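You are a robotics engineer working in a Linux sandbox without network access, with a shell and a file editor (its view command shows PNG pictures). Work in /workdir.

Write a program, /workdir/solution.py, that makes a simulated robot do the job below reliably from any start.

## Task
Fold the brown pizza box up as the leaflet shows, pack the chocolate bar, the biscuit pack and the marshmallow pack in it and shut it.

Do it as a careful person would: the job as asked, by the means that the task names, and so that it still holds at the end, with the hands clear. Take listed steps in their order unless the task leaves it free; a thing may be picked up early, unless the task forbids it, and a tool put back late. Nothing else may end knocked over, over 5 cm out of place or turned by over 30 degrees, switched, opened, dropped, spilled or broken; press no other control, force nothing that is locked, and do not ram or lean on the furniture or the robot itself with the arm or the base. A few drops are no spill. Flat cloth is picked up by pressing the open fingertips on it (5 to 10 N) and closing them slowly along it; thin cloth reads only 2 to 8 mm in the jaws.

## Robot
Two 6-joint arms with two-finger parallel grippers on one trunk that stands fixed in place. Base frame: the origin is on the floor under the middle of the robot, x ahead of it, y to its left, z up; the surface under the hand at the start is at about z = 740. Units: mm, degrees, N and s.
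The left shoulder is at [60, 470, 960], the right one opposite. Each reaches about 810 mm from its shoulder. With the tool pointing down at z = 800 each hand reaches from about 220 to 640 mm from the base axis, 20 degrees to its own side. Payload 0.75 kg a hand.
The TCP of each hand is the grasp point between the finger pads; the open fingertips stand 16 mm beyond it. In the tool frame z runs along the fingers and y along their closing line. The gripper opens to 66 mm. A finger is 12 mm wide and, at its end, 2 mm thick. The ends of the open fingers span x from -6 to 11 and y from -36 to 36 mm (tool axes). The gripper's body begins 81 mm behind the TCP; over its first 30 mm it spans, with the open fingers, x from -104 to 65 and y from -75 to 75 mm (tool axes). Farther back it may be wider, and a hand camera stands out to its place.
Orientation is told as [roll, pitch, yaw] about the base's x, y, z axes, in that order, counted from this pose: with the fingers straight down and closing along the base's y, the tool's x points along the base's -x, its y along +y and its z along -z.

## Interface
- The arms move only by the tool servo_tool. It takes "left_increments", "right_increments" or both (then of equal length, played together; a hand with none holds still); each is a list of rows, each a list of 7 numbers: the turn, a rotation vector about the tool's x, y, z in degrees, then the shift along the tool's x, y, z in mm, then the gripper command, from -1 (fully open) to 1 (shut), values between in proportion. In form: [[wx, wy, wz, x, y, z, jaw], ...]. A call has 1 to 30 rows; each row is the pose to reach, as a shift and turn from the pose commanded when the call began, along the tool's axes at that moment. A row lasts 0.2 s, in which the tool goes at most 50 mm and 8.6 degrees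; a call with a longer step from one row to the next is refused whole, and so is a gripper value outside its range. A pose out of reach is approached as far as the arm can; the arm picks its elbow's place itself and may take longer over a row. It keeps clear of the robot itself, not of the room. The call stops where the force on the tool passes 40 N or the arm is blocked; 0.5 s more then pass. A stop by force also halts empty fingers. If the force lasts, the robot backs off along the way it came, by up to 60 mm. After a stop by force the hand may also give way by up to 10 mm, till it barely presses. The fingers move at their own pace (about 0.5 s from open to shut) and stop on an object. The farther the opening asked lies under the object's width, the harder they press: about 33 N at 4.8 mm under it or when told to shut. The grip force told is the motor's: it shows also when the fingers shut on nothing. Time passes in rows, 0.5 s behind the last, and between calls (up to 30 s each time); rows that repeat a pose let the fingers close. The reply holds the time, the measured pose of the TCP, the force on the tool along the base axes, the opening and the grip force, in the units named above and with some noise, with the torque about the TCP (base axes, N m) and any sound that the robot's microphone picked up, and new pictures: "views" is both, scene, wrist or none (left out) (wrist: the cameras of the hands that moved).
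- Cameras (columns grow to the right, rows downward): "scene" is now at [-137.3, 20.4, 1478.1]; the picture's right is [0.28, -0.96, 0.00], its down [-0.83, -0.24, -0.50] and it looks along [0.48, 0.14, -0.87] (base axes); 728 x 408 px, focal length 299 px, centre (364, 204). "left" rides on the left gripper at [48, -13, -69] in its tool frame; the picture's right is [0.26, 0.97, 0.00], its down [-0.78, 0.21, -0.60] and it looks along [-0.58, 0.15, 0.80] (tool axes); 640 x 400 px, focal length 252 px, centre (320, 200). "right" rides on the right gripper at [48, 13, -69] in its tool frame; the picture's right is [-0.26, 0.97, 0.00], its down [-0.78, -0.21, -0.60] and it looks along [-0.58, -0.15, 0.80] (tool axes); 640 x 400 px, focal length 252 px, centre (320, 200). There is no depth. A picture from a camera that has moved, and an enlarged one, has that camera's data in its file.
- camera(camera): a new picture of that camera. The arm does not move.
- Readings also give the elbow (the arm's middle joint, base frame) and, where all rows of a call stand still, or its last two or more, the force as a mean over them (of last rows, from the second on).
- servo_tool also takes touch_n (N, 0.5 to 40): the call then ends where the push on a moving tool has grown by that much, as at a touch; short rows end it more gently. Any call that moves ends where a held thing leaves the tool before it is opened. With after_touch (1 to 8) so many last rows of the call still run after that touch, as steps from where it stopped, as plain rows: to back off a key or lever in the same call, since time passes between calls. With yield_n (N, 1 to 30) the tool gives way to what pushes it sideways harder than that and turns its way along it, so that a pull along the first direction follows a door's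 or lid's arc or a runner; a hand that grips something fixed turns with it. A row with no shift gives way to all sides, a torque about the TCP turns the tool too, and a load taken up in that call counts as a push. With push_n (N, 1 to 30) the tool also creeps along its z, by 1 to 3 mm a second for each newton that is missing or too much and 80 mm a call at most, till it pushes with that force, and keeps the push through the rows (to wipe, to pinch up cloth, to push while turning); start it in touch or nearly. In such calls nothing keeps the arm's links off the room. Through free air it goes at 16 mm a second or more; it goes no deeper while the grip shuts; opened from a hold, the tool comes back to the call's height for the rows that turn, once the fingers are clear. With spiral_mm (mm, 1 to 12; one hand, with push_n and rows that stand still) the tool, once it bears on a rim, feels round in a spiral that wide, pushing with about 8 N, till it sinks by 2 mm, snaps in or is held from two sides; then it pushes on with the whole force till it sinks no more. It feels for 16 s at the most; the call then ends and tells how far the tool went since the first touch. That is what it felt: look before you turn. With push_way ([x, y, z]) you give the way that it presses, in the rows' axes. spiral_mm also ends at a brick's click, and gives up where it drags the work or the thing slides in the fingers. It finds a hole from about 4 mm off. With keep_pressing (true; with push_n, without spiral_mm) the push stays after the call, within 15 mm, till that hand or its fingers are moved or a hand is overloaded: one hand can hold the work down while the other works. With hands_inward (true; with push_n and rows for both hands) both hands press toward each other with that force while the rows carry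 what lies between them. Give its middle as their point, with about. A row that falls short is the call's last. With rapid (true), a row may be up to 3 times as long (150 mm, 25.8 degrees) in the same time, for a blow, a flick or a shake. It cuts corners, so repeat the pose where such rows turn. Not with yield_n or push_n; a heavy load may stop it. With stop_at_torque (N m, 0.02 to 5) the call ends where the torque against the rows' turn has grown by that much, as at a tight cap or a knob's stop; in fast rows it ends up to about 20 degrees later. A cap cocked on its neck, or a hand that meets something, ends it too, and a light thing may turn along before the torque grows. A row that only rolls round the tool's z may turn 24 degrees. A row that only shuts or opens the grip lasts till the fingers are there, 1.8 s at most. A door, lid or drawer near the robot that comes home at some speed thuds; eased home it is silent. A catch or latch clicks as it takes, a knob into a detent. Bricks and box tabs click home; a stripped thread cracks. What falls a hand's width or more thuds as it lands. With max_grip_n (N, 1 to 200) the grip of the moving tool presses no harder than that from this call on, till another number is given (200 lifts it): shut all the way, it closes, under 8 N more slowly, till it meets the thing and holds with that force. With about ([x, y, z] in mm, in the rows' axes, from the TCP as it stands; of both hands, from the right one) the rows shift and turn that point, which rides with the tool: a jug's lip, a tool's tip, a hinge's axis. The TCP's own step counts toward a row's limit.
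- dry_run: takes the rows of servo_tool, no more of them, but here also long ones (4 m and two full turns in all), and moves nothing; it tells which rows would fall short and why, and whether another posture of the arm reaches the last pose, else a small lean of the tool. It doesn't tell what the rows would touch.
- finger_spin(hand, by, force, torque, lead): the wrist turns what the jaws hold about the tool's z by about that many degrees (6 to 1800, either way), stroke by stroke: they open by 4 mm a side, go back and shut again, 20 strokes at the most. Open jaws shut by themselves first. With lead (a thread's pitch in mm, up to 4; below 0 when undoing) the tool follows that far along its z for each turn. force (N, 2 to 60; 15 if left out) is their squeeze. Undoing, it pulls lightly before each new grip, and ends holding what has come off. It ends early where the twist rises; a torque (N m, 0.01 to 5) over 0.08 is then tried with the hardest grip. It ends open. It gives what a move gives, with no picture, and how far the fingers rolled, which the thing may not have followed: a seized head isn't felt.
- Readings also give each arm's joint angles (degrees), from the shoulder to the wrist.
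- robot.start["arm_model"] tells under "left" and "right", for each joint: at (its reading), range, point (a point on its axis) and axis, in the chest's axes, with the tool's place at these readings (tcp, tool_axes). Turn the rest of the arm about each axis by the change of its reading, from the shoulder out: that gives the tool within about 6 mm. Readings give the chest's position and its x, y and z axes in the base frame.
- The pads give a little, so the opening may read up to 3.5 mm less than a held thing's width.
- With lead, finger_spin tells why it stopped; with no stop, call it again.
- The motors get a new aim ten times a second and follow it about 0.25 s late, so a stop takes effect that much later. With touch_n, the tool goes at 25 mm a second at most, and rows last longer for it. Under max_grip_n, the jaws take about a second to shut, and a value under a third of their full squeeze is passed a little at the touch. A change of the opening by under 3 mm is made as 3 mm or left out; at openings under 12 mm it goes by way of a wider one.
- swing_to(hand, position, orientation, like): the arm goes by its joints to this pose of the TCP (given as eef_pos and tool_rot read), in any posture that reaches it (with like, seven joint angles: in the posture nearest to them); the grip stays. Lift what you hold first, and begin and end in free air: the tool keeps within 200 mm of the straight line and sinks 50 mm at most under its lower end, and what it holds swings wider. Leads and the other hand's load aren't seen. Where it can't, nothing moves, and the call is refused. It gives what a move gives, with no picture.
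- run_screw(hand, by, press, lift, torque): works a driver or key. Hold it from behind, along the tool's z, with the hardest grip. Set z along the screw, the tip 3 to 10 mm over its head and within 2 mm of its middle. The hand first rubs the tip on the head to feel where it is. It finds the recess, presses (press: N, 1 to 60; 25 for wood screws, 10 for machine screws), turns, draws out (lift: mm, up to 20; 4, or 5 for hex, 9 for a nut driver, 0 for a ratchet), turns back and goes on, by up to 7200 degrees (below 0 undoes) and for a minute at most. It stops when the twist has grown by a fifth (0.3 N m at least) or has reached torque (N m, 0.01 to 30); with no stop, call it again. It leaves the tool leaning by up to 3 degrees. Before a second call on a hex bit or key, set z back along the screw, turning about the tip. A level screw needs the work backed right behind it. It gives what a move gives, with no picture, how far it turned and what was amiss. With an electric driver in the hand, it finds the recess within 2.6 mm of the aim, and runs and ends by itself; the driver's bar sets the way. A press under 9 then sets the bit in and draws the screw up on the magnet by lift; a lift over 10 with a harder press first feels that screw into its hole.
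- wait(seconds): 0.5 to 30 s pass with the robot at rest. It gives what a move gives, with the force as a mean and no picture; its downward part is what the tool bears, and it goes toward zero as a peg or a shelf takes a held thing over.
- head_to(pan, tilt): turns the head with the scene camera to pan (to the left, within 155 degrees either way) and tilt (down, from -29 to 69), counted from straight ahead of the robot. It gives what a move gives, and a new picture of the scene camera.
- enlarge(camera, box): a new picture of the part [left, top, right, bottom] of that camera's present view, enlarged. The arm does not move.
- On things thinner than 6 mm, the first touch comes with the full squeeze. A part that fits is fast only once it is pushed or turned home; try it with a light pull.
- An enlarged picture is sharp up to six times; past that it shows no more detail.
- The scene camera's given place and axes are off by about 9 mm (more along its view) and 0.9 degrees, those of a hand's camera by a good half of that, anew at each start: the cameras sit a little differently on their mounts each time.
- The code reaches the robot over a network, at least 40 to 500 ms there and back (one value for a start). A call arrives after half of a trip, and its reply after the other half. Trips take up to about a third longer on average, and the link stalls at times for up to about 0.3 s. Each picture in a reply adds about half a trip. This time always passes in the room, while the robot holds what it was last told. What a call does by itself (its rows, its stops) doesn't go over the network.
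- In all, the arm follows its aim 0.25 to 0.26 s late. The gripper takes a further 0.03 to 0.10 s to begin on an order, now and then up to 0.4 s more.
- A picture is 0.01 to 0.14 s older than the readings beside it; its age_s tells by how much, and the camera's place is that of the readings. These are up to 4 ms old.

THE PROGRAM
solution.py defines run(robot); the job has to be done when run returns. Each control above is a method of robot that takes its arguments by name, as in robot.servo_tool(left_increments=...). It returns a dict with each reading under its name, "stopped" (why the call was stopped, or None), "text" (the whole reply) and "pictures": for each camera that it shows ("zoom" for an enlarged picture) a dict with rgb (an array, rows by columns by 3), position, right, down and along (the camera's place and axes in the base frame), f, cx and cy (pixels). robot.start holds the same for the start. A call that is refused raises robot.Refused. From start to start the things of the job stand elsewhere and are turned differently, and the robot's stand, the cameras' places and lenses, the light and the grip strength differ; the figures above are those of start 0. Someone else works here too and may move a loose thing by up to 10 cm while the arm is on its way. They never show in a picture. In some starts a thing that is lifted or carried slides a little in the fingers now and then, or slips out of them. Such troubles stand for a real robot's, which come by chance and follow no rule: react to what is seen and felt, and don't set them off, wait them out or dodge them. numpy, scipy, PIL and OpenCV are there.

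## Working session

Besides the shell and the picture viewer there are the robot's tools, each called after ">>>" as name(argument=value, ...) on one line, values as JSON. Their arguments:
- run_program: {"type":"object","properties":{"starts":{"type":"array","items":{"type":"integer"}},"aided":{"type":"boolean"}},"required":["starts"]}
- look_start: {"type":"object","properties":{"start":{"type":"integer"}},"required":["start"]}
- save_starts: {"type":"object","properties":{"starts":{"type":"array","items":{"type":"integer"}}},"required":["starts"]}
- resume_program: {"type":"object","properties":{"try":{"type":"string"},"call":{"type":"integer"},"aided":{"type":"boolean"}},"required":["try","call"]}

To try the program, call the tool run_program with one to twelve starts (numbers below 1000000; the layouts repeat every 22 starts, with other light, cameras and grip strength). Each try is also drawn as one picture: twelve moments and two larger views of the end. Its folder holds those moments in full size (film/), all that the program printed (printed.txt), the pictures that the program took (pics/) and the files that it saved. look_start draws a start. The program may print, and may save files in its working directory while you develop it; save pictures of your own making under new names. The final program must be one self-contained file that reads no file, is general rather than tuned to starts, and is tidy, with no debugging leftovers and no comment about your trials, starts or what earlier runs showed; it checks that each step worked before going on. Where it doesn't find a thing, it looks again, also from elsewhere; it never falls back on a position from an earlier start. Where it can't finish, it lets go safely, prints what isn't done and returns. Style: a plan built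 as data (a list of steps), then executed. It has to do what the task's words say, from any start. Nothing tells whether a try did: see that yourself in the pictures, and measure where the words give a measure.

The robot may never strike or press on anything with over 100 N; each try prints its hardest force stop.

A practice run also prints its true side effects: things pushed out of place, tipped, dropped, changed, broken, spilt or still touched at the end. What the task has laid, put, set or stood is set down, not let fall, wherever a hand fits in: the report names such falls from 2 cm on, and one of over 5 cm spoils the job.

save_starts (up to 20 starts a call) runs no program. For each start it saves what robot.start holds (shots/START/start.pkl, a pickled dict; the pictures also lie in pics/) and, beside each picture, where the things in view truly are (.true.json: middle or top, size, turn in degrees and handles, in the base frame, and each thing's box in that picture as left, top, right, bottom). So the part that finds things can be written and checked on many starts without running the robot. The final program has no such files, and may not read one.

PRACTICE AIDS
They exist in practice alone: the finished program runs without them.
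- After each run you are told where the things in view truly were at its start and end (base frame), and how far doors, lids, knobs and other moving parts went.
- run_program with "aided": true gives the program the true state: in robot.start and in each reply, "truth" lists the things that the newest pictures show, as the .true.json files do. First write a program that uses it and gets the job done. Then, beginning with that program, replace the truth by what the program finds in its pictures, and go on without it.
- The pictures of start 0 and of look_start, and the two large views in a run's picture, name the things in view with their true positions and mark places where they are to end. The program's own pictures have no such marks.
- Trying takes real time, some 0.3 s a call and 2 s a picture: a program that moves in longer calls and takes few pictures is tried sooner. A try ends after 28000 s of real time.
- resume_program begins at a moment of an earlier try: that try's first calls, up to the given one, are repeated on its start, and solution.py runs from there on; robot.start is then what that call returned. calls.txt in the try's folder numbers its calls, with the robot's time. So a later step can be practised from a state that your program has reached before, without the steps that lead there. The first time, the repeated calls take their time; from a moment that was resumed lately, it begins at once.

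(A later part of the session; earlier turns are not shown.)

```bash
cd /workdir && sed -n 400,700p src/f_job.py
```

```text
                    done += 1 if held == 1 or done >= 1 else .34 * (held > .3)
                    if done >= strokes:
                        break
            self.glance(hand)
            DEV.state(self, 'pried')  # DEV
            if self.pinch(hand, crease, base, rest):
                return self.eye.expect(crease.name, 50, 10)
            self.arms.move({hand: [self.relaxed(hand, 20), Goal(), self.lifted(hand, 100)]})
            rest, strokes = PRIED, 1
            self.eye.expect(crease.name, rest, 10)
        raise Failed(f'the {crease.name} could not be lifted')

    def bend(self, hand, crease, base, start, end, **options):
        """Turns a pinched panel about its crease; far over, the tool stops rolling and the panel tilts in the jaws."""
        path = []
        for angle in np.linspace(start, end, int(abs(end - start) / 5) + 2):
            roll = min(angle - 90, crease.most_roll)
            tilt = np.radians(angle - 90 - roll)
            width = GRASP * np.sin(tilt) + CARD * np.cos(tilt)
            push = np.interp(angle, (90, 130, 160), (5, 9, 24) if end > start else (3, 4, 8))
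            path.append(self.outer(crease, base, crease.spot(angle, crease.length - GRASP, CARD / 2), roll, width, push=-push * Z))
        self.arms.move({hand: path + [Goal(), Goal()]}, **options)
        DEV.look(self, hand)  # DEV
        DEV.hand(self, hand, f'bent {end}', crease.name)  # DEV
        if not self.holds_card(hand, 16):
            raise Failed(f'the {crease.name} has slipped from the fingers')

    def press_fold(self, hand, crease, base, fold):
        """Presses a panel that lies far over until the height of the outer fingertip shows that angle, and holds it."""
        arms, finger = self.arms, np.sign(base[:, 1] @ crease.out)
        for _ in range(6):
            (p, R), B = arms.pose(hand), self.eye.box()[1]
            tip = p + R @ [low_corner(B.T @ R), finger * arms.width(hand) / 2, TIP_Z]
            excess = tip[2] - TABLE - crease.spot(fold, crease.length - GRASP, CARD / 2)[2]
            DEV.look(self, hand)  # DEV
            DEV.hand(self, hand, f'excess {excess:.1f}', crease.name)  # DEV
            if excess < .7 or arms.force(hand)[2] > 30:
                break
            arms.move({hand: [Goal(push=arms.goal[hand].push - min(5, 1.5 * excess + 1) * Z), Goal(), Goal()]})
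        arms.move({hand: [Goal(push=.88 * arms.goal[hand].push)] + [Goal()] * 26})

    def choose_base(self, hand, crease, poses):
        """The lean of the tool along a crease that is best for some poses: (point, roll about the crease)."""
        along = np.cross(Z, crease.out)
        tools = [self.tool(lean, along, s * crease.out) for lean in range(-45, 46, 5) for s in (1, -1)]
        return min(tools, key=lambda R: .3 * (1 + R[2, 2]) + self.cost(
            hand, [self.at(point, crease.turned(roll) @ R) for point, roll in poses]))

    def stand(self, crease, anchor, fold, rest, ears=()):
        """Lifts a flat panel while the left hand holds the blank at a spot, and folds it so far that it stays upright."""
        hand = 'right'
        self.hold('left', np.array([*anchor, CARD]), Y)
        base = self.choose_base(hand, crease, [(crease.spot(roll, 25), roll) for roll in (0, 20, 29, 38)]
                                + [(crease.spot(fold, 35), crease.most_roll), (crease.spot(0, 25) + 130 * Z, 0)])
        DEV.log('base', base[:, 2], base[:, 0])  # DEV
        self.take(hand, crease, base, strokes=2)
        self.clear('left')
        self.bend(hand, crease, base, 90, 130)
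        self.eye.expect(crease.name, 75, 12)
        for name in ears:                               # the flat walls bend them outward
            self.eye.expect(name, -43, 6)
        self.bend(hand, crease, base, 130, fold, max_grip_n=9)
        self.press_fold(hand, crease, base, fold)
        DEV.look(self, hand)  # DEV
        DEV.hand(self, hand, 'held', crease.name)  # DEV
        self.bend(hand, crease, base, fold, 125)
        self.bend(hand, crease, base, 125, rest, max_grip_n=200)
        self.arms.move({hand: [Goal(push=REST), Goal(width=30), Goal(width=OPEN), Goal(), self.lifted(hand, 110)]})
        self.eye.expect(crease.name, min(rest, 97), 3)
        self.clear(hand)
        self.recheck()
        if not -7 < self.gauge(crease.name) - min(rest, 97) < 12:
            raise Failed(f'the {crease.name} does not stay upright')

    def stand_side(self, side):
        sign = SIDES[side]
        self.stand(Crease(side + ' side', (91.5 * sign, 46 - 11 * sign), sign * X, 51.5), (0, -125), 162, 92,
                   (side + ' front ear', side + ' back ear'))

    def steady(self, hand, crease, toward, angle, depth=24., force=10.):
        """Pinches an upright panel and holds it at an angle, pressing it on the table; gives the goal for any angle."""
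        point = crease.spot(angle, crease.length - depth)
        tools = [crease.turned(angle - 90) @ self.tool(lean, toward, s * crease.out) for lean in (22, 30, 38, 45) for s in (1, -1)]
        R = min(tools, key=lambda R: self.cost(hand, [self.at(point, R)]) + (GRIPPER[hand] @ R.T @ toward).max() / 100 + 1 + R[2, 2])
        self.go_over(hand, self.at(point + (depth + 20) * Z, R, width=OPEN), height=120, views='wrist')
        self.glance(hand)
        self.arms.move({hand: [self.at(point, R, width=30), Goal(), Goal(width=16), Goal(width=0), Goal(), Goal(), Goal(push=-force * Z), Goal()]},
                       speed=12, max_grip_n=200)
        DEV.hand(self, hand, 'steady', crease.name)  # DEV
        if not self.holds_card(hand):
            raise Failed(f'the {crease.name} is not between the fingers')
        self.eye.expect(crease.name, angle, 2)
        return lambda other: self.at(crease.spot(other, crease.length - depth), crease.turned(other - angle) @ R)

    def let_go(self, hand, height=110):
        self.arms.move({hand: [self.relaxed(hand, 0), Goal(width=26), Goal(), Goal(self.arms.pose(hand)[0] + 45 * Z), self.lifted(hand, height)]})

    def fold_ear(self, side, end):
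        """One hand holds a side wall leaning out a little, so that its ear swings clear of the floor. A finger of
        the other sweeps the ear round, and the jaws squeeze it toward the wall."""
        hand, sign = 'right' if end > 0 else 'left', SIDES[side]
        name, wall = f'{side} {"back" if end > 0 else "front"} ear', Crease(side + ' side', (91.5 * sign, -40 * end), sign * X, 51.5)
        self.gauge(name, -75, 115)
        held = self.steady(OTHER[hand], wall, end * Y, 86)

        def sweeping(style, angle, lift=0.):
            R, E = turn(Z * np.interp(angle, (-20, 70), (style[1], 0))) @ style[0], turn(Z * sign * end * angle)
            outer, normal = np.sign(sign * R[0, 1]), sign * E @ X
            point = [93.5 * sign, 93.2 * end, 32 + lift] + 40 * end * E @ Y + (CARD / 2 + standoff(R, -outer, normal, 19)) * normal
            width = np.clip(95.5 - sign * point[0] + np.interp(angle, (124, 142), (12, 0)), 14, OPEN)
            return self.at(point, R, -outer * width / 2, width)
        first, last = self.eye.angle(name) - 18, 154
        styles = [(self.tool(lean, -end * Y, s * X), -veer * end) for lean in range(15, 41, 5) for s in (1, -1) for veer in (0, 20, 35)]
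        style = min(styles, key=lambda style: 1 + style[0][2, 2] + abs(style[1]) / 200
                    + self.cost(hand, [sweeping(style, angle) for angle in (first, 0, 40, 100, last)]))
        DEV.log('style', style[0][:, 2] * 10, style[1], [round(self.cost(hand, [sweeping(style, angle)]), 1) for angle in (first, 0, 40, 100, last)])  # DEV
        above = sweeping(style, 0, 45)
        self.go_over(hand, Goal(above.p, above.R, OPEN), height=110, views='wrist')
        self.glance(hand)
        first = self.eye.angle(name) - 18
        self.arms.move({hand: [sweeping(style, first, 40), sweeping(style, first), Goal()]})
        self.arms.move({hand: [sweeping(style, angle) for angle in np.linspace(first, 124, 20)] + [Goal()]}, speed=9)
        DEV.look(self, hand)  # DEV
        DEV.hand(self, hand, 'half', name, side + ' side')  # DEV
        self.arms.move({hand: [sweeping(style, angle) for angle in np.linspace(130, last, 5)] + [Goal()] * 10}, speed=6)
        DEV.look(self, hand)  # DEV
        DEV.hand(self, hand, 'full', name, side + ' side')  # DEV
        self.arms.move({hand: [sweeping(style, angle) for angle in np.linspace(146, 66, 9)] + [sweeping(style, 66, 70)]}, speed=10)
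        self.arms.move({OTHER[hand]: [held(91.5), Goal()]})
        self.let_go(OTHER[hand])
        DEV.look(self, hand)  # DEV
        DEV.hand(self, hand, 'left', name, side + ' side')  # DEV
        self.eye.expect(name, 87, 6)
        self.eye.expect(wall.name, 91, 2)
        self.clear(*HANDS)
        self.recheck()
        self.gauge(wall.name)
        if not 62 < self.gauge(name, -75, 115) < 100:
            raise Failed(f'the {name} does not stay folded')

    def raise_front(self):
        """Lifts the front wall upright by the edge of the inner wall that hangs on it."""
        hand, crease = 'left', Crease('inner', (0, -154.2), -Y, 48.1)
        self.hold('right', np.array([0, 125, CARD]), -Y)
        base = self.choose_base(hand, crease, [(crease.spot(0, 25), 0), (crease.spot(38, 25), 38), (np.array([0, -80, 90]), 15)])
        self.take(hand, crease, base, inset=11)
        radius = crease.length - GRASP

        def carried(front, over):
            point = on_panel('inner', (0, -154.2 - radius, CARD / 2), {'front': front, 'inner': over})
            return self.at(point, crease.turned(min(15, front + over - 90)) @ base, push=-2 * Z)
        self.arms.move({hand: [carried(*pose) for pose in np.linspace((0, 90), (55, 50), 8)]
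                        + [carried(*pose) for pose in np.linspace((55, 50), (92, 25), 8)] + [Goal()] * 14}, views='wrist')
        DEV.hand(self, hand, 'up', 'front', 'rim', 'inner', 'right front ear', 'right side')  # DEV
        self.arms.move({hand: [carried(*pose) for pose in np.linspace((92, 25), (58, 32), 6)]
                        + [Goal(push=REST), Goal(width=30), Goal(width=48), Goal(), self.lifted(hand, 150)]}, views='wrist')
        DEV.hand(self, hand, 'left', 'front', 'rim', 'inner', 'right front ear', 'right side')  # DEV
        for name, angle in (('front', 50), ('rim', 0), ('inner', 32)):
            self.eye.expect(name, angle, 8)

    def roll_inner(self):
        """One fingertip takes the inner wall over and down while the other backs the front wall."""
        hand, crease, base = 'left', Crease('inner', (0, -96.6), -Y, 51.3), self.tool(13, -X, -Y)
        front, over = self.eye.angle('front'), self.eye.angle('rim') + self.eye.angle('inner')
        fresh = over < 70

        def pushing(front, over, outside=0., squeeze=0.):
            rim = np.interp(over, (60, 130, 180), (0, 10, 60))
            point = on_panel('inner', (-55, -193, -outside), {'front': front, 'rim': rim, 'inner': over - rim})
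            lean = min(35 if fresh else 20, .8 * (180 - over))
            width = 52 if over < 90 else min(52, (point[1] + 98.1 + np.interp(over, (90, 130), (4, 0))) / np.cos(np.radians(lean)))
            return self.inner(crease, base, point, -lean, width, max(0, width - squeeze), -np.interp(over, (60, 120, 150, 175), (0, 8, 6, 3)) * Z)

        def backing(front, lean, width=OPEN, outside=0., push=0.):
            return self.outer(crease, base, on_panel('front', (-55, -138, -outside), {'front': front}), -lean, width, width, push * Y)
        if self.arms.clicks >= 2:
            return self.check_front()
        if not self.arms.goal['right'].push.any():
            self.hold('right', np.array([0, 125, CARD]), -Y)
        names = 'front', 'rim', 'inner', 'right front ear', 'right side', 'left front ear', 'left side'  # DEV
        if fresh:
            upright = 90, max(45, over)
            start, path = pushing(front, over, 22), np.r_[np.linspace((front, over), upright, 8), np.linspace(upright, (90, 130), 12)]
            self.go_over(hand, start, height=150)
        else:                                           # it has been rolled over before: the outer finger leads
            first, path = backing(front, 45, outside=10), np.linspace((90, 105), (90, 130), 6)
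            self.go_over(hand, Goal(first.p - 45 * first.R[:, 2], first.R, OPEN), height=150)
            self.arms.move({hand: [first] + [backing(angle, lean, push=push) for angle, lean, push in np.linspace((front, 45, 0), (91, 30, 5), 8)]
                            + [Goal(), backing(91, 30, 45, push=5), Goal(), backing(91, 20, 45, push=4)]}, speed=8)
            DEV.look(self, hand); DEV.hand(self, hand, 'backed', *names)  # DEV
        self.arms.move({hand: [pushing(*pose) for pose in path] + [Goal()]}, speed=8)
        DEV.hand(self, hand, 'over', *names)  # DEV
        self.arms.move({hand: [pushing(90, over, 0, np.interp(over, (130, 165, 180), (0, 4, 10))) for over in np.linspace(130, 180, 14)]
                        + [Goal()] * 3}, speed=6)
        DEV.look(self, hand); DEV.hand(self, hand, 'shut', *names)  # DEV
        if self.arms.width(hand) < 20:
            self.lock_tabs()
        self.arms.move({hand: [self.relaxed(hand, 0), Goal(width=OPEN), Goal(), Goal(), self.lifted(hand, 110)]})
        self.clear(*HANDS)
        self.check_front()

    def lock_tabs(self):
        """Presses on the rim and eases the squeeze on the walls, till the tabs are heard to click."""
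        arms, R = self.arms, self.tool(38, -X, X)
        beside = self.at(np.array([86., 0, 98]), R, width=0)
        self.go_over('right', beside, height=100)
        top, seated = np.array([65, self.tip('left', 2.5)[1] - 1, 56]), False
        for force in (25, 28, 30, 32, 32, 34):
            if not seated:
                arms.move({'right': [self.at(top - 20 * R[:, 2], R), Goal()]}, speed=16)
                arms.trim('right')
                self.bear_down('right', self.at(top, R), 20)
            self.press('right', force)
            miss = self.tip('right', 2.5) - top
            DEV.log('miss', top, miss)  # DEV
            seated = miss[2] > -7
            if not seated:                              # it has slid off the rim
                arms.move({'right': [self.relaxed('right', 0), self.at(top + miss * [1, 1, 0] + 16 * Z, R)]}, speed=10)
                top[1] -= 4 * np.sign(miss[1])
                continue
            for width, grip in ((0, 200), (0, 5), (12.5, 200)):
                arms.move({'left': [Goal(width=width)] + [Goal()] * 5}, max_grip_n=grip)
                DEV.hand(self, 'left', 'eased', 'front', 'rim', 'inner')  # DEV
            DEV.hand(self, 'right', 'top', 'front', 'rim', 'inner')  # DEV
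            if arms.clicks >= 2:
                self.press('right', 32)
                arms.move({'right': [Goal()] * 28})     # the creases settle
                DEV.hand(self, 'right', 'home', 'front', 'rim', 'inner')  # DEV
                break
        arms.attempt({'right': [self.relaxed('right', 0), self.at(top - 20 * R[:, 2], R), beside]})

    def check_front(self):
        for name in ('front', 'rim', 'inner', 'right side', 'left side', 'right front ear', 'left front ear'):
            self.eye.expect(name, 90, 1)
        self.recheck('front')
        if self.eye.angle('front') < 80:
            self.eye.expect('rim', 33, 5)
            self.eye.expect('inner', 72, 8)
            self.arms.clicks = 0
            raise Failed('the tabs have not locked')
        self.eye.expect('front', 90, 1)

    def raise_back(self):
        """Lifts the lid by its flap and draws it taut, which stands the back wall up; then lays it out again."""
        arms, hand, crease = self.arms, 'right', Crease('flap', (0, 331), Y, 41.7)
        self.hold('left', np.array([0, 25, CARD]), Y, 24)
        base = self.choose_base(hand, crease, [(crease.spot(0, 25), 0), (crease.spot(38, 25), 38), (crease.spot(55, 30), -35),
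                                               (np.array([0, 40, 260]), 0)])
        self.take(hand, crease, base)

        def carried(back, lid, flap, pull):
            point = on_panel('flap', (0, 331 + crease.length - GRASP, CARD / 2), dict(back=back, lid=lid, flap=flap))
            return self.at(point, crease.turned(back + lid + flap - 90) @ base, push=pull * crease.turned(back + lid) @ Y)

        def arc(*poses):
            return [carried(*pose) for a, b in zip(poses, poses[1:]) for pose in np.linspace(a, b, 7)[1:]]
        upright, flat = (91, 14, -10, 11), (0, 0, 55, 9)
        arms.move({hand: arc((0, 0, 60, 0), (40, 6, 40, 5), upright) + [Goal()] * 3}, speed=22)
        DEV.look(self, hand); DEV.hand(self, hand, 'up', 'back', 'lid', 'flap')  # DEV
        arms.move({hand: arc(upright, (45, 0, 35, 2), flat)}, speed=22)
        arms.move({hand: [Goal(push=arms.goal[hand].push - 5 * Z)] + [Goal()] * 29})
        DEV.look(self, hand); DEV.hand(self, hand, 'down', 'back', 'lid', 'flap'); DEV.hand(self, 'left')  # DEV
        self.crease_flap(hand, crease, base)

    def crease_flap(self, hand, crease, base):
        """Folds the pinched flap a little past upright; it keeps the spring that will hold the lid shut."""
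        self.bend(hand, crease, base, 60, 102)
        self.bend(hand, crease, base, 102, 72)
        self.arms.move({hand: [self.relaxed(hand, 0), Goal(width=40), Goal(), Goal(), self.lifted(hand, 110)]})
        self.clear(*HANDS)
        self.eye.expect('back', 4, 5)
        self.eye.expect('lid', -3, 5)
        self.eye.expect('flap', 56, 8)
        self.eye.limp = {'back', 'lid'}
        self.recheck('flap')

    def stand_wing(self, side):
        self.stand(Crease(side + ' wing', (87.3 * SIDES[side], 272), SIDES[side] * X, 43.2, 35), (0, 25), 164, 102)

    def lift_lid(self):
        """Takes the lid up by a wing till the back wall stands, and lets it sink to where it stays."""
        arms, hand, wing = self.arms, 'right', 99.
        if self.eye.angle('back') < 15 and self.gauge('left wing') < 88:
            self.stand_wing('left')
        self.hold('left', np.array([-25, 0, CARD]), Y, 20)

        def carried(base, back, lid, off=0.):
            point = on_panel('right wing', (115 + off, 245, CARD / 2), {'back': back, 'lid': lid, 'right wing': wing})
            return self.at(point, turn(X * (back + lid)) @ turn(Y * (90 - wing)) @ base)
        arc = np.linspace((0, 0), (87, 4), 14)
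        base = min((self.tool(lean, -Y, s * X) for lean in (42, 46, 50) for s in (1, -1)),
                   key=lambda base: self.cost(hand, [carried(base, *pose) for pose in arc[[0, 6, 13]]]))
        DEV.log('base', base[:, 2], base[:, 0], [round(self.cost(hand, [carried(base, *pose)]), 1) for pose in arc[[0, 6, 13]]])  # DEV
        DEV.log([np.int32(joints_of(hand, g.p, g.R)).tolist() for g in [carried(base, *pose) for pose in arc[::3]]])  # DEV
        above = carried(base, 0, 0, 45)
        self.go_over(hand, Goal(above.p, above.R, OPEN), height=120, views='wrist')
        self.glance(hand)
        rest = self.eye.angle('back'), self.eye.angle('lid')
        arms.move({hand: [carried(base, *rest, 45), Goal(width=36), carried(base, *rest), Goal(width=16), Goal(width=0)] + [Goal()] * 4},
                  speed=12, max_grip_n=14)
        DEV.hand(self, hand, 'wing', 'right wing', 'back', 'lid')  # DEV
```

```bash
cd /workdir && sed -n 700,980p src/f_job.py
```

```text
        DEV.hand(self, hand, 'wing', 'right wing', 'back', 'lid')  # DEV
        if not self.holds_card(hand):
            raise Failed('the wing is not between the fingers')
        arms.move({hand: [carried(base, *pose) for pose in arc[1:]] + [Goal()] * 14}, speed=22)
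        DEV.look(self, hand); DEV.hand(self, hand, 'up', 'right wing', 'back', 'lid')  # DEV
        arms.move({hand: [carried(base, *pose) for pose in arc[:4:-1]] + [Goal(), Goal(width=30), Goal(), Goal(), carried(base, *arc[5], 50)]}, speed=22)
        DEV.hand(self, hand, 'left', 'right wing', 'back', 'lid')  # DEV
        self.clear(*HANDS, height=230)
        self.eye.expect('back', 30, 12)
        self.eye.expect('lid', 0, 6)
        self.recheck('back', 'lid')
        if self.eye.angle('back') + self.eye.angle('lid') < 16:
            raise Failed('the lid has not stayed up')

    # ----- the packs

    def find_pack(self, name):
        """Where a pack lies on the table: x, y, yaw."""
        for pan, tilt in HEAD:
            self.turn_head(pan, tilt)
            if DEV.fake: return DEV.pack(name)  # DEV
            pose, fit = self.eye.fit_pack(self.overview, name)
            DEV.log('pack', name, pose, round(fit, 2), DEV.pack(name))  # DEV
            if fit > .45:
                return pose
        raise Failed(f'the {name} is not to be seen')

    def close_look(self, name, pose):
        """The pose of a pack in the picture that the last move brought from the left hand."""
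        if DEV.fake: return pose  # DEV
        near, fit = self.eye.fit_pack(self.eye.see('left', self.arms.reply['pictures']['left'], self.arms.reply), name, pose)
        DEV.log('near', near, round(fit, 2), DEV.pack(name)); DEV.keep(self, 'left', self.arms.reply['pictures']['left'], {})  # DEV
        if fit < .6 or np.linalg.norm(near - pose) > 22:
            raise Failed(f'the {name} is no longer where it was')
        return near

    def on_pack(self, pose, grasp, height, width=None):
        """The goal that has the fingertips at a height on both sides of a pack's middle."""
        lean, flip, side = grasp
        way = turn(Z * (pose[2] + flip)) @ X
        R = self.tool(lean, way, side * np.cross(Z, way))
        return Goal(np.r_[pose[:2], TABLE + height] - R @ [low_corner(R), 0, TIP_Z], R, width, REST)

    def slot(self, x, grasp):
        """The pose of a pack that lies in the box at this X."""
        origin, B = self.eye.box()
        return np.r_[(origin + B @ [x, 2, 0])[:2], self.eye.x[Eye.BOX][2] + 90 - grasp[1]]

    def in_box(self, x, grasp, height):
        return self.on_pack(self.slot(x, grasp), grasp, height + CARD)

    def carry(self, start, end, grasp, height=105):
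        """Goals that take a pack level from above one pose to above another, turning the way that is easier."""
        ends = [np.r_[end[:2], start[2] + (end[2] - start[2]) % 360 - back] for back in (0, 360)]
        return min(([self.on_pack(pose, grasp, height) for pose in np.linspace(start, end, 10)] for end in ends),
                   key=lambda goals: max(strain('left', goal.p, goal.R) for goal in goals))

    def draw_near(self, name, pose):
        """Draws a pack that lies too far out toward the left shoulder, with the fingertips resting on its top."""
        arms, hand, tall = self.arms, 'left', PACKS[name][0][2]
        out = unit(np.r_[pose[:2] - SHOULDER[hand][:2], 0])
        way = turn(Z * pose[2]) @ X
        way *= np.sign(way @ np.cross(Z, out))

        def above(R, pose, height, shift=0.):
            return Goal(np.r_[pose[:2], TABLE + tall + height] - shift * out - R @ [low_corner(R), 0, TIP_Z], R, 40, REST)
        R = min((self.tool(lean, out, s * np.cross(Z, out)) for lean in (25, 32, 39, 46) for s in (1, -1)),
                key=lambda R: max(.6, strain(hand, above(R, pose, 0).p, R)) + 1 + R[2, 2])
        self.go_over(hand, above(R, pose, 25), height=100, views='wrist')
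        pose = self.close_look(name, pose)
        pull = np.clip(np.linalg.norm(pose[:2] - SHOULDER[hand][:2]) - 560, 30, 110)
        arms.move({hand: [above(R, pose, 8), above(R, pose, -5), Goal(), Goal()]}, speed=6)
        DEV.hand(self, hand, 'on top'); DEV.log(arms.pose(hand)[0] - arms.goal[hand].p)  # DEV
        arms.move({hand: [above(R, pose, -5, pull), Goal()]}, speed=10)
        DEV.look(self, hand); DEV.hand(self, hand, 'drawn'); DEV.log(arms.pose(hand)[0] - arms.goal[hand].p, DEV.pack(name))  # DEV
        if DEV.fake: DEV.things[name]['centre'] = np.array(DEV.things[name]['centre']) - pull * out  # DEV
        self.clear(hand, height=90)

    def choose_grasp(self, name, pose, down):
        """The best way to hold a pack for its whole journey (lean, flip, side), and what that costs."""
        low = PACKS[name][0][2] - BITE

        def cost(grasp):
            goals = [self.on_pack(pose, grasp, low), *self.carry(pose, self.slot(down, grasp), grasp), self.in_box(down, grasp, low)]
            return max(self.cost('left', goals), 2 + (TABLE - body('left', goals[0])[:, 2].min()) / 30)
        return min((cost(grasp) + grasp[0] / 150, grasp) for grasp in product(range(0, 46, 5), (0, 180), (1, -1)))

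    def packed(self, name):
        """Whether the last picture from the head shows this pack in the tray."""
        if DEV.fake: return name in DEV.done  # DEV
        pose, fit = self.eye.fit_pack(self.view, name, inside=True)
        DEV.log('inside', name, (self.eye.box()[1].T @ (np.r_[pose[:2], TABLE] - self.eye.box()[0]))[:2], round(fit, 2))  # DEV
        return fit > .35

    def pick_up(self, name, down):
        """Closes the left hand lightly on a pack; gives the pack's pose and the grasp."""
        arms, hand, (_, wide, tall) = self.arms, 'left', PACKS[name][0]
        for _ in range(3):
            pose = self.find_pack(name)
            cost, grasp = self.choose_grasp(name, pose, down)
            DEV.log('grasp', grasp, round(cost, 2))  # DEV
            if cost < 1.3 or np.linalg.norm(pose[:2] - SHOULDER[hand][:2]) < 570:
                break
            self.draw_near(name, pose)
        self.go_over(hand, self.on_pack(pose, grasp, 70, OPEN), height=130, views='wrist')
        pose = self.close_look(name, pose)
        arms.move({hand: [self.on_pack(pose, grasp, tall + 14), Goal()]}, speed=14, views='wrist')
        arms.trim(hand)
        pose = self.close_look(name, pose)
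        arms.move({hand: [self.on_pack(pose, grasp, tall + 14), self.on_pack(pose, grasp, tall - BITE), Goal()]}, speed=10)
        arms.trim(hand)
        arms.move({hand: [Goal(), Goal(width=0)] + [Goal()] * 8}, max_grip_n=5)
        DEV.hand(self, hand, 'gripped')  # DEV
        if DEV.fake: arms.reply['left_grip_width'] = wide  # DEV
        if abs(arms.width(hand) - wide) > 6:
            raise Failed(f'the {name} is not between the fingers')
        return pose, grasp

    def pack(self, name, down, final):
        """Takes a pack from the table, lowers it into the box at one X and slides it along to another."""
        arms, hand, (_, wide, tall) = self.arms, 'left', PACKS[name][0]
        if self.packed(name):
            return
        (pose, grasp), low = self.pick_up(name, down), tall - BITE
        try:
            arms.move({hand: self.carry(pose, self.slot(down, grasp), grasp) + [Goal()]}, carrying=True, speed=22, views='wrist')
            arms.trim(hand)
            DEV.hand(self, hand, 'above')  # DEV
            self.eye.carried = [pack_hull(name, self.slot(down, grasp), 105 - low)]
            self.glance(hand)
            path = (down, 90), (down, 55), (down, 18), (max(final, down - 4), 4), (max(final, down - 4), 4), (final, 3), (final, -1.5)
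            arms.move({hand: [self.in_box(x, grasp, low + height) for x, height in path] + [Goal(), Goal()]}, carrying=True, speed=10)
        except Failed:
            if abs(arms.width(hand) - wide) < 6:        # it is still held: back on the table with it
                arms.attempt({hand: [self.lifted(hand, 120), self.on_pack(pose, grasp, 105), self.on_pack(pose, grasp, low - 1.5), Goal()]}, speed=12)
            raise
        finally:
            self.eye.carried = []
        DEV.look(self, hand); DEV.hand(self, hand, 'down')  # DEV
        arms.move({hand: [Goal(width=arms.width(hand) + 7), Goal(), Goal(), Goal(), self.lifted(hand, 90)]}, speed=14)
        self.clear(hand, height=130)
        self.recheck()
        DEV.packed(name)  # DEV
        if not self.packed(name):
            raise Failed(f'the {name} is not to be seen in the box')

    # ----- the lid

    def swing_lid(self):
        """The right fingertips take the lid over from behind and hold it half shut; the left ones back the box.
        A lid that is creased already is first pushed next to its crease, so that its wings pass over the ears."""
        arms, hand, R = self.arms, 'right', self.tool(45, Y, -Y)
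        self.go_over('left', self.at(np.array([0, -120, 30]), R, width=0), height=110, check=True)
        arms.move({'left': [self.at(np.array([0, -100, 28]), R), Goal()]}, speed=6)

        def pushing(style, back, lid, radius, off=0.):
            (steep, side), L = style, turn(X * (back + lid))
            R = self.tool(np.interp(back + lid, (70, 150), (steep, 35)), -Y, side * X)
            corner = 8.5 * np.clip(8 * R[:, 0] @ L[:, 2], -1, 1)
            point = on_panel('lid', (0, 147.5 + radius + corner * np.sign(R[2, 0]), -off), dict(back=back, lid=lid))
            return self.at(point - R[:, 0] * (2.5 + corner - low_corner(R)), R, width=OPEN)
        back, lid = self.eye.angle('back'), self.eye.angle('lid')
        radius, low = 25 if lid > 25 else 130, back + lid < 80
        start, upright, end = (back, lid, radius), (88, max(8, lid), radius), (90, 62, 130)
        beyond = back, lid, 215 if low else radius, 16
        style = min(product((50, 56, 62), (1, -1)), key=lambda style: self.cost(
            hand, [pushing(style, *pose) for pose in (beyond, (*start, 16), upright, end)]) - style[0] / 200)
        DEV.log('style', style, np.array(start))  # DEV
        self.go_over(hand, pushing(style, *beyond), height=200 if back + lid < 50 else 270)
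        path = (*start, 16), *np.linspace(start, upright, 10), *np.linspace(upright, end, 12)
        arms.move({hand: [pushing(style, *pose) for pose in path] + [Goal(), Goal()]}, speed=14)
        DEV.hand(self, hand, 'over', 'back', 'lid', 'flap', 'right wing', 'left wing')  # DEV
        self.eye.expect('back', 88, 3)
        self.eye.expect('lid', 64, 4)
        self.eye.expect('flap', self.eye.angle('flap'), 2)
        arms.move({'left': [self.at(np.array([0, -140, 55]), R), self.at(np.array([0, -150, 150]), R)]})
        self.recheck()
        DEV.state(self, 'swung')  # DEV
        if abs(self.slope() - 62) > 10:
            raise Failed('the lid has not come over')

    def slope(self):
        """How far the lid has come over from upright; 90 when it is shut."""
        return self.eye.angle('back') + self.eye.angle('lid') - 90

    def tip(self, hand, x, finger=0.):
        """Where a place on the fingertips' edge truly is, in the box frame."""
        (p, R), (origin, B) = self.arms.pose(hand), self.eye.box()
        return B.T @ (p + R @ [x, finger, TIP_Z] - origin)

    def back_up(self):
        """Stands the right fingertips against the top of the back wall."""
        R = min((self.tool(38, -Y, side * X) for side in (1, -1)), key=lambda R: self.cost('right', [self.at(np.array([0, 125, 35]), R)]))
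        self.go_over('right', self.at(np.array([0, 135, 36]), R, width=OPEN), height=150)
        self.eye.expect('back', 86, 3)
        self.recheck()
        wall = on_panel('back', (0, 141, 0), {'back': self.eye.angle('back')})
        self.arms.move({'right': [self.at(wall - 17 * R[:, 0] * np.sign(R[2, 0]), R), Goal()]}, speed=6)

    def on_flap(self, slope, flap, radius, off=0.):
        back = min(90, self.eye.angle('back'))
        return on_panel('flap', (0, 331 + radius, -off), dict(back=back, lid=slope + 90 - back, flap=flap))

    def guiding(self, pose, rest, shift=REST, down=0.):
        """The goal that has the front left fingertip on the flap, pushing against its spring."""
        push = turn(X * (90 + pose[0] + pose[1])) @ Z * max(0, pose[1] - rest) * .16 - down * Z
        return self.at(self.on_flap(*pose) + shift, self.tool(45, Y, -Y), STRADDLE / 2, STRADDLE, push)

    def catch_flap(self):
        """A left fingertip takes the lid over by its flap, and the right ones go to the back wall; gives the pose reached."""
        rest = self.eye.angle('flap')
        first, last = (self.slope(), rest, 27), (self.slope() + 4, rest + 10, 27)
        self.go_over('left', self.guiding((*first, 20), rest), height=160)
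        self.arms.move({'left': [self.guiding(first, rest), self.guiding(last, rest), Goal()]}, speed=6)
        DEV.look(self, 'left'); DEV.hand(self, 'left', 'taken', 'back', 'lid', 'flap')  # DEV
        self.back_up()
        return last

    def tuck_flap(self, pose):
        """The fingertip folds the flap in, slowly lest it slide off, and leads it down behind the front wall."""
        arms, hand, rest, shift = self.arms, 'left', pose[1] - 10, REST
        self.eye.expect('back', min(86.5, self.eye.angle('back')), 2)
        for goal, rows in TUCK:
            goal = max(goal[0], min(self.slope(), 80) - 1), *goal[1:]
            goals = [self.guiding(step, rest, shift, 2 * (goal[0] > 75)) for step in np.linspace(pose, goal, rows + 1)[1:]]
            arms.move({hand: goals + [Goal(), Goal()], 'right': [Goal(push=-goal.push * [1, 1, 0]) for goal in goals]}, speed=6)
            DEV.look(self, hand); DEV.hand(self, hand, f'guided {shift}', 'back', 'lid', 'flap', 'right wing', 'left wing')  # DEV
            pose, shift = goal, np.clip(shift + .7 * (self.on_flap(*goal) - self.tip(hand, 2.5, STRADDLE / 2)), -9, 9)
            if goal[0] < 76:
                self.eye.expect('lid', goal[0] + 91 - self.eye.angle('back'), 4)
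                self.eye.expect('flap', goal[1] - 6, 8)
                self.recheck()
                DEV.state(self)  # DEV
                if self.slope() > goal[0] + 7.5:
                    raise Failed('the flap has slid from under the fingertip')
        top = self.tip(hand, 2.5, -STRADDLE / 2)
        path = [self.at(top, self.tool(lean, Y, -Y), -w / 2, w, -2 * Z) for lean, w in ((38, 36), (31, 36), (25, 39), (22, 45), (22, 52), (22, 58))]
        arms.move({hand: path + [Goal()], 'right': [Goal(push=REST)]}, spin=4)
        DEV.look(self, hand); DEV.hand(self, hand, 'rolled', 'back', 'lid', 'flap', 'right wing', 'left wing')  # DEV
        self.press_lid(self.tool(22, Y, -Y), min(top[1], -62), 58)
        arms.move({'right': [Goal(arms.goal['right'].p + self.eye.box()[1] @ Y * 20)]})

    def press_lid(self, R, y, width):
        """The rear left fingertip presses the lid down level with the rim, and waits for the creases to settle."""
        arms, hand = self.arms, 'left'
        goals = [self.at(np.array([0, y, z]), R, -width / 2, width, -push * Z) for z, push in ((66, 1), (54, 3))]
        for _ in range(4):
            arms.move({hand: goals + [Goal()] * 3}, speed=5)
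            DEV.look(self, hand); DEV.hand(self, hand, 'pressed', 'back', 'lid', 'flap', 'right wing', 'left wing')  # DEV
            excess = self.tip(hand, 2.5, -width / 2)[2] - 53.5
            if excess < 1.2 or arms.force(hand)[2] > 12:
                break
            goals = [Goal(push=arms.goal[hand].push - min(3, 1 + excess / 2) * Z)]
        arms.move({hand: [Goal()] * 25})
        arms.move({hand: [self.relaxed(hand, 0), self.lifted(hand, 130)]}, speed=8)

    def inspect_lid(self):
        self.clear(*HANDS)
        for name in ('back', 'lid', 'flap'):
            self.eye.expect(name, 90, 3)
        self.recheck('back', 'lid')
        DEV.state(self)  # DEV

    def shut(self):
        """Swings the lid over, tucks its flap in and presses it home."""
        if self.slope() < 76:
            self.eye.expect('flap', min(56, self.eye.angle('flap')), 8)
            self.recheck('flap')
            self.swing_lid()
            self.tuck_flap(self.catch_flap())
            self.inspect_lid()
        if 76 <= self.slope() < 87:
            R = self.tool(22, Y, -Y)
            self.go_over('left', self.at(np.array([0, -66, 105]), R, width=0), check=True)
            self.press_lid(R, -66, 0)
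            self.inspect_lid()
        if self.slope() < 85:
            raise Failed('the lid does not stay shut')
```

```bash
cd /workdir && cat build.py && python3 build.py final && wc solution.py && grep -n "DEV\|truth\|RESUME" solution.py; python3 -m pyflakes solution.py 2>&1 | head; cat dev/fake8.py; cat tmp/v8.py; cat dev/off.py
```

```text
"""python3 build.py EXPERIMENT.py [RUNDIR K]   |   python3 build.py final"""
import sys,glob,base64,pickle,re,py_compile
parts=[open(f).read() for f in sorted(glob.glob('/workdir/src/[a-f]_*.py'))]
if sys.argv[1]=='final':
    t=''.join(parts)+open('/workdir/src/g_plan.py').read()
    t=''.join(l for l in t.splitlines(True) if not l.rstrip().endswith('# DEV'))
else:
    res=None
    if len(sys.argv)>2:
        d=glob.glob(f'/workdir/runs/{sys.argv[2]}*')[0]; k=-1 if sys.argv[3][0]=='s' else int(sys.argv[3]); raw=open(f'{d}/ck{k:02d}.pkl' if k>=0 else f'{d}/{sys.argv[3]}.pkl','rb').read()
        D=pickle.loads(raw); D['n']=int(sys.argv[4]) if len(sys.argv)>4 else D['n']; res=(k,base64.b64encode(pickle.dumps(D)).decode()); print('resume',d.split('/')[-1],'call',D['n'])
    t=''.join(parts)+open('/workdir/src/g_plan.py').read()+'\n'+open('/workdir/dev/hooks.py').read()+f'RESUME = {res!r}\n'+open(sys.argv[1]).read()+'\n'+open('/workdir/dev/run.py').read()
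open('/workdir/solution.py','w').write(t); py_compile.compile('/workdir/solution.py',doraise=True)
 1650 11251 90067 solution.py
python3.13: No module named pyflakes
"""python3 dev/fake8.py x y yaw : reach and leaflet/table-edge clearance in layout 8 with that station"""
import sys,os,re
st=[float(a) for a in sys.argv[1:4]]; sys.argv=sys.argv[:1]+['8']; os.environ['K']='8_%d'%os.getpid()
src=open('/workdir/dev/fake2.py').read(); exec(src[:src.index('for n in (sys.argv')])
A=np.array([413,-482,740.]); d=np.array([.674,.738,0]); n=np.array([-.738,.674,0]); up=-n*np.sin(np.radians(32))+[0,0,np.cos(np.radians(32))]; N=np.cross(d,up); N*=np.sign(N@n)
def leaf(Q):
    Q=Q-A; a,b,c=Q@d,Q@up,Q@N; out=np.hypot(np.maximum(0,np.maximum(-a,a-420)),np.maximum(0,np.maximum(-b,b-297)))
    return np.where(out>0,np.hypot(out,c),c).min()
chk=Fake.chk; L={}
def chk2(s,h,p,R):
    m=chk(s,h,p,R); k=getattr(s.G['DEV'],'step',0); Q=np.vstack(body.cloud(h,p,R,s.w[h])); L[k]=min(L.get(k,(999,)),(leaf(Q),h[0],s.n))
    low=Q[Q[:,2]<746]
    if len(low): L[k+.5]=min(L.get(k+.5,(999,)),(((low[:,0]-220-low[:,1])/1.414).min(),'edge',s.n))
    return m
Fake.chk=chk2
G={'__name__':'x'}; exec(compile(open('/workdir/solution.py').read(),'solution.py','exec'),G)
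if st: G['STATION'][:]=st
f=Fake(8,G)
if st: f.fake_box=st
import shutil; G['run'](f); shutil.rmtree(D_)
s=G['STATION']; T=G['turn'](G['Z']*s[2]); card=leaf(np.vstack([np.c_[P,0*P[:,0]] for i,P in G['OUTLINES']])@T.T+[s[0],s[1],742])
print(st,'card %.0f'%(card/.85),'| reach',' '.join(f'{k}:{v[0]:.0f}{v[1]}' for k,v in f.worst.items() if v[0]<20),'| leaf',' '.join(f'{k}:{v[0]:.0f}{v[1]}@{v[2]}' for k,v in L.items() if v[0]<25),'|',' '.join(f.msgs[:8]))
import sys; sys.path.insert(0,'/workdir/dev')
from off import *
ims=[]
for s in (30,52,74):
    d,e,v=load(views(f'090_start{s}')[-3]); e.hide_arms(v)
    im=np.uint8(np.clip(v.smooth,0,255)); im[v.hidden[::2,::2]>0,2]|=64
    ims.append(e.table_map(v,im,0,2.)[::-1,::-1])
    if s==30: ims.append(v.rgb[:400,64:664])
    for name,p in (('table',(520,-250)),('table2',(560,200)),('table3',(720,350)),('table4',(680,0)),('floor',(400,260)),('floor2',(480,330)),('floor3',(560,420)),('floor4',(350,350)),('leaf',(600,-330))):
        uv=v.project(e.camera(v),np.array([[[*p,740.]]])); print(s,name,*[round(float(v.sample(I,uv)[0,0]),2) for I in (v.redness,v.blueness,v.green)])
sheet(ims,2)
"""offline vision: from off import *"""
import glob,pickle,json,sys,os,numpy as np,cv2
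G={}
def reload():
    t=''.join(open(f).read() for f in sorted(glob.glob('/workdir/src/[a-f]_*.py')))+open('/workdir/dev/hooks.py').read().replace("open('log.txt', 'w')","open('/dev/null', 'w')")
    exec(compile(t,'src','exec'),G); globals().update({k:v for k,v in G.items() if not k.startswith('__')})
reload()
def load(path):
    d=pickle.load(open(path,'rb')); d['picture']['rgb']=cv2.imdecode(d['picture']['rgb'],-1)
    e=Eye(); vars(e).update(d['eye']); e.gains.update({k:np.exp([BROWN[0]-v[0],0,BROWN[1]-v[1]]) for k,v in d['eye'].get('card',{}).items()}); return d,e,e.see(d['camera'],d['picture'],d['reply'])
def views(run): return sorted(glob.glob(f'/workdir/runs/{run}*/v[0-9]*.pkl'))
def overlay(e):
    view,x,goal,miss=e.last; im=np.uint8(255*(view.rgb/255.)**.7).copy(); pose,fr=e.scene(view,x); im[view.hidden[::2,::2]>0,2]|=64
    for i,P in OUTLINES:
        Q=np.c_[P,np.full(len(P),1.5)]@fr[0][i].T+fr[1][i]
        if ((Q-pose[0])@pose[1][:,2]>10).all(): cv2.polylines(im,[np.int32(view.project(pose,Q)*4)],True,(255,0,255),1,cv2.LINE_AA,2)
    for u,m in zip(goal,miss): cv2.circle(im,tuple(np.int32(u+.5).tolist()),1,(255,255,0) if abs(m)<1.5 else (255,0,0),-1)
    return im
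def sheet(ims,cols,scale=1,path='/workdir/tmp/a.png'):
    h,w=max(i.shape[0] for i in ims),max(i.shape[1] for i in ims); S=np.zeros((h*-(-len(ims)//cols),w*cols,3),np.uint8)
    for k,i in enumerate(ims): S[k//cols*h:k//cols*h+i.shape[0],k%cols*w:k%cols*w+i.shape[1]]=i
    cv2.imwrite(path,cv2.resize(S,None,fx=scale,fy=scale,interpolation=cv2.INTER_AREA)[:,:,::-1])
```

>>> run_program(starts=[200,201,202,203,204,205,207,208,209,210,211,212], aided=false)

```text
start 200: the program ran to its end; ended at 1315 s after 509 calls; force stops 0; side effects: none; picture: runs/091_start200/film.png
truly, at the start (base frame, mm): brown pizza box middle [416.0, -28.0, 741.0], turned 167.0 degrees; chocolate bar middle [250.0, 296.0, 748.0], turned -74.0 degrees; brown pizza box inside top [416.0, -29.0, 743.0], turned 167.0 degrees; biscuit pack middle [335.0, 285.0, 751.0], turned -102.0 degrees; marshmallow pack middle [497.0, 266.0, 751.0], turned -69.0 degrees; brown pizza box right side middle [302.0, -2.0, 741.0], turned to -0.0 degrees (shut 90.0, open 0.0); brown pizza box right back ear middle [275.0, -121.0, 741.0], turned to 0.0 degrees (shut 90.0, open 0.0); brown pizza box back wall middle [389.0, -147.0, 741.0], turned to -0.0 degrees (shut 90.0, open 0.0); brown pizza box right front ear middle [329.0, 118.0, 741.0], turned to -0.0 degrees (shut 90.0, open 0.0); brown pizza box front wall middle [443.0, 92.0, 741.0], turned to -0.0 degrees (shut 90.0, open 0.0); brown pizza box wall top middle [450.0, 120.0, 741.0], turned to 0.0 degrees (shut 90.0, open 0.0); brown pizza box left side middle [531.0, -53.0, 741.0], turned to 0.0 degrees (shut 90.0, open 0.0); brown pizza box inner wall middle [456.0, 148.0, 741.0], turned to 0.0 degrees (shut 90.0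, open 0.0); brown pizza box left back ear middle [504.0, -172.0, 741.0], turned to 0.0 degrees (shut 90.0, open 0.0); brown pizza box right lid wing middle [258.0, -241.0, 741.0], turned to 0.0 degrees (shut 90.0, open 0.0); brown pizza box left front ear middle [558.0, 66.0, 741.0], turned to -0.0 degrees (shut 90.0, open 0.0)
truly, at the end (base frame, mm): brown pizza box middle [419.0, -41.0, 741.0], turned -180.0 degrees; chocolate bar middle [471.0, -46.0, 751.0], turned 90.0 degrees; biscuit pack middle [429.0, -45.0, 754.0], turned -90.0 degrees; marshmallow pack middle [376.0, -40.0, 754.0], turned -90.0 degrees; brown pizza box wall top middle [419.0, 52.0, 793.0], turned to 88.9 degrees (shut 90.0, open 0.0); brown pizza box back wall middle [419.0, -139.0, 767.0], turned to 87.6 degrees (shut 90.0, open 0.0); brown pizza box front wall middle [419.0, 55.0, 767.0], turned to 89.4 degrees (shut 90.0, open 0.0); brown pizza box inner wall middle [419.0, 48.0, 768.0], turned to 90.3 degrees (shut 90.0, open 0.0); brown pizza box lid flap middle [419.0, 44.0, 769.0], turned to 86.7 degrees (shut 90.0, open 0.0); brown pizza box left back ear middle [482.0, -135.0, 767.0], turned to 89.4 degrees (shut 90.0, open 0.0)
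truly, parts that move: brown pizza box right side turns from 90 (shut) to 0 (open) degrees: -0 at the start, -0 to 161.6 on the way, 89.1 at the end; brown pizza box right back ear turns from 90 (shut) to 0 (open) degrees: 0 at the start, -76 to 152.3 on the way, 89.5 at the end; brown pizza box back wall turns from 90 (shut) to 0 (open) degrees: -0 at the start, -2.4 to 90.5 on the way, 87.6 at the end; brown pizza box right front ear turns from 90 (shut) to 0 (open) degrees: -0 at the start, -75.6 to 148.6 on the way, 89.6 at the end; brown pizza box front wall turns from 90 (shut) to 0 (open) degrees: -0 at the start, -0.1 to 90.6 on the way, 89.4 at the end; brown pizza box wall top turns from 90 (shut) to 0 (open) degrees: 0 at the start, -0.9 to 90.5 on the way, 88.9 at the end; brown pizza box left side turns from 90 (shut) to 0 (open) degrees: 0 at the start, 0 to 159.5 on the way, 89.6 at the end; brown pizza box inner wall turns from 90 (shut) to 0 (open) degrees: 0 at the start, 0 to 122.9 on the way, 90.3 at the end
pack the marshmallow pack: the marshmallow pack is no longer where it was
The box is folded, packed and shut.

start 201: the program ran to its end; ended at 1416 s after 574 calls; force stops 1, the hardest at 40 N; side effects: none; picture: runs/091_start201/film.png
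truly, at the start (base frame, mm): brown pizza box middle [472.0, -42.0, 741.0], turned -180.0 degrees; chocolate bar middle [362.0, 315.0, 748.0], turned -61.0 degrees; brown pizza box inside top [472.0, -44.0, 743.0], turned -180.0 degrees; biscuit pack middle [511.0, 312.0, 751.0], turned -92.0 degrees; marshmallow pack middle [621.0, 256.0, 751.0], turned 51.0 degrees; brown pizza box right side middle [355.0, -43.0, 741.0], turned to 0.0 degrees (shut 90.0, open 0.0); brown pizza box right back ear middle [356.0, -165.0, 741.0], turned to 0.0 degrees (shut 90.0, open 0.0); brown pizza box right front ear middle [354.0, 79.0, 741.0], turned to -0.0 degrees (shut 90.0, open 0.0); brown pizza box inner wall middle [471.0, 137.0, 741.0], turned to 0.0 degrees (shut 90.0, open 0.0); brown pizza box back wall middle [473.0, -165.0, 741.0], turned to -0.0 degrees (shut 90.0, open 0.0); brown pizza box front wall middle [471.0, 80.0, 741.0], turned to -0.0 degrees (shut 90.0, open 0.0); brown pizza box wall top middle [471.0, 109.0, 741.0], turned to -0.0 degrees (shut 90.0, open 0.0); brown pizza box left side middle [589.0, -41.0, 741.0], turned to 0.0 degrees (shut 90.0, open 0.0); brown pizza box right lid wing middle [367.0, -286.0, 741.0], turned to 0.0 degrees (shut 90.0, open 0.0); brown pizza box lid middle [474.0, -282.0, 741.0], turned to -0.0 degrees (shut 90.0, open 0.0); brown pizza box left back ear middle [590.0, -163.0, 741.0], turned to 0.0 degrees (shut 90.0, open 0.0)
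truly, at the end (base frame, mm): brown pizza box middle [430.0, -43.0, 741.0], turned 180.0 degrees; chocolate bar middle [474.0, -49.0, 751.0], turned 90.0 degrees; biscuit pack middle [433.0, -46.0, 754.0], turned -90.0 degrees; marshmallow pack middle [386.0, -51.0, 754.0], turned -90.0 degrees; brown pizza box back wall middle [429.0, -140.0, 767.0], turned to 87.6 degrees (shut 90.0, open 0.0); brown pizza box wall top middle [430.0, 51.0, 793.0], turned to 90.5 degrees (shut 90.0, open 0.0); brown pizza box front wall middle [430.0, 54.0, 767.0], turned to 89.4 degrees (shut 90.0, open 0.0); brown pizza box inner wall middle [430.0, 47.0, 767.0], turned to 88.7 degrees (shut 90.0, open 0.0); brown pizza box lid flap middle [430.0, 42.0, 769.0], turned to 86.7 degrees (shut 90.0, open 0.0); brown pizza box left back ear middle [492.0, -136.0, 767.0], turned to 89.5 degrees (shut 90.0, open 0.0)
truly, parts that move: brown pizza box right side turns from 90 (shut) to 0 (open) degrees: 0 at the start, 0 to 161.6 on the way, 89.3 at the end; brown pizza box right back ear turns from 90 (shut) to 0 (open) degrees: 0 at the start, -75.9 to 150.3 on the way, 89.4 at the end; brown pizza box right front ear turns from 90 (shut) to 0 (open) degrees: -0 at the start, -75.5 to 150.8 on the way, 89.6 at the end; brown pizza box inner wall turns from 90 (shut) to 0 (open) degrees: 0 at the start, 0 to 130.3 on the way, 88.7 at the end; brown pizza box back wall turns from 90 (shut) to 0 (open) degrees: -0 at the start, -2.3 to 90.5 on the way, 87.6 at the end; brown pizza box front wall turns from 90 (shut) to 0 (open) degrees: -0 at the start, -0.1 to 90.7 on the way, 89.4 at the end; brown pizza box wall top turns from 90 (shut) to 0 (open) degrees: -0 at the start, -0 to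 92.1 on the way, 90.5 at the end; brown pizza box left side turns from 90 (shut) to 0 (open) degrees: 0 at the start, 0 to 156.9 on the way, 89.8 at the end
crease the back wall and fold the flap: a move ended early: stopped in row 9 (left hand): the force on the tool passed its limit at 40 N (the readings are from after the stop); the commanded pose is now the measured one
fold the left wing: the left wing does not stay upright
shut the lid and tuck its flap in: the lid does not stay shut
The box is folded, packed and shut.

start 202: the program ran to its end; ended at 1291 s after 553 calls; force stops 0; side effects: none; picture: runs/091_start202/film.png
truly, at the start (base frame, mm): brown pizza box middle [418.0, -15.0, 741.0], turned -178.0 degrees; chocolate bar middle [315.0, 324.0, 748.0], turned -45.0 degrees; brown pizza box inside top [418.0, -17.0, 743.0], turned -178.0 degrees; biscuit pack middle [441.0, 355.0, 751.0], turned 83.0 degrees; marshmallow pack middle [556.0, 320.0, 751.0], turned 75.0 degrees; brown pizza box right side middle [301.0, -20.0, 741.0], turned to 0.0 degrees (shut 90.0, open 0.0); brown pizza box right front ear middle [295.0, 102.0, 741.0], turned to -0.0 degrees (shut 90.0, open 0.0); brown pizza box right back ear middle [306.0, -142.0, 741.0], turned to 0.0 degrees (shut 90.0, open 0.0); brown pizza box front wall middle [412.0, 107.0, 741.0], turned to -0.0 degrees (shut 90.0, open 0.0); brown pizza box wall top middle [411.0, 136.0, 741.0], turned to -0.0 degrees (shut 90.0, open 0.0); brown pizza box inner wall middle [410.0, 164.0, 741.0], turned to 0.0 degrees (shut 90.0, open 0.0); brown pizza box back wall middle [423.0, -137.0, 741.0], turned to -0.0 degrees (shut 90.0, open 0.0); brown pizza box left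 side middle [535.0, -10.0, 741.0], turned to 0.0 degrees (shut 90.0, open 0.0); brown pizza box left front ear middle [529.0, 112.0, 741.0], turned to -0.0 degrees (shut 90.0, open 0.0); brown pizza box right lid wing middle [321.0, -262.0, 741.0], turned to 0.0 degrees (shut 90.0, open 0.0); brown pizza box left back ear middle [540.0, -132.0, 741.0], turned to 0.0 degrees (shut 90.0, open 0.0)
truly, at the end (base frame, mm): brown pizza box middle [424.0, -39.0, 741.0], turned 177.0 degrees; chocolate bar middle [476.0, -47.0, 751.0], turned 87.0 degrees; biscuit pack middle [435.0, -43.0, 754.0], turned 87.0 degrees; marshmallow pack middle [379.0, -35.0, 754.0], turned 88.0 degrees; brown pizza box right back ear middle [356.0, -129.0, 767.0], turned to 89.5 degrees (shut 90.0, open 0.0); brown pizza box back wall middle [419.0, -136.0, 767.0], turned to 88.0 degrees (shut 90.0, open 0.0); brown pizza box wall top middle [429.0, 54.0, 793.0], turned to 88.1 degrees (shut 90.0, open 0.0); brown pizza box front wall middle [429.0, 58.0, 767.0], turned to 89.4 degrees (shut 90.0, open 0.0); brown pizza box inner wall middle [428.0, 51.0, 768.0], turned to 91.0 degrees (shut 90.0, open 0.0); brown pizza box lid flap middle [428.0, 46.0, 771.0], turned to 87.6 degrees (shut 90.0, open 0.0)
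truly, parts that move: brown pizza box right side turns from 90 (shut) to 0 (open) degrees: 0 at the start, 0 to 160.2 on the way, 89.1 at the end; brown pizza box right front ear turns from 90 (shut) to 0 (open) degrees: -0 at the start, -70.4 to 150.4 on the way, 89.6 at the end; brown pizza box right back ear turns from 90 (shut) to 0 (open) degrees: 0 at the start, -70.8 to 152.9 on the way, 89.5 at the end; brown pizza box front wall turns from 90 (shut) to 0 (open) degrees: -0 at the start, -0.1 to 90.6 on the way, 89.4 at the end; brown pizza box wall top turns from 90 (shut) to 0 (open) degrees: -0 at the start, -0.2 to 89.7 on the way, 88.1 at the end; brown pizza box inner wall turns from 90 (shut) to 0 (open) degrees: 0 at the start, -0.1 to 122.2 on the way, 91 at the end; brown pizza box back wall turns from 90 (shut) to 0 (open) degrees: -0 at the start, -2.3 to 90.5 on the way, 88 at the end; brown pizza box left side turns from 90 (shut) to 0 (open) degrees: 0 at the start, 0 to 158.7 on the way, 89.3 at the end
The box is folded, packed and shut.

start 203: the program ran to its end; ended at 1360 s after 554 calls; force stops 1, the hardest at 40 N; side effects: none; picture: runs/091_start203/film.png
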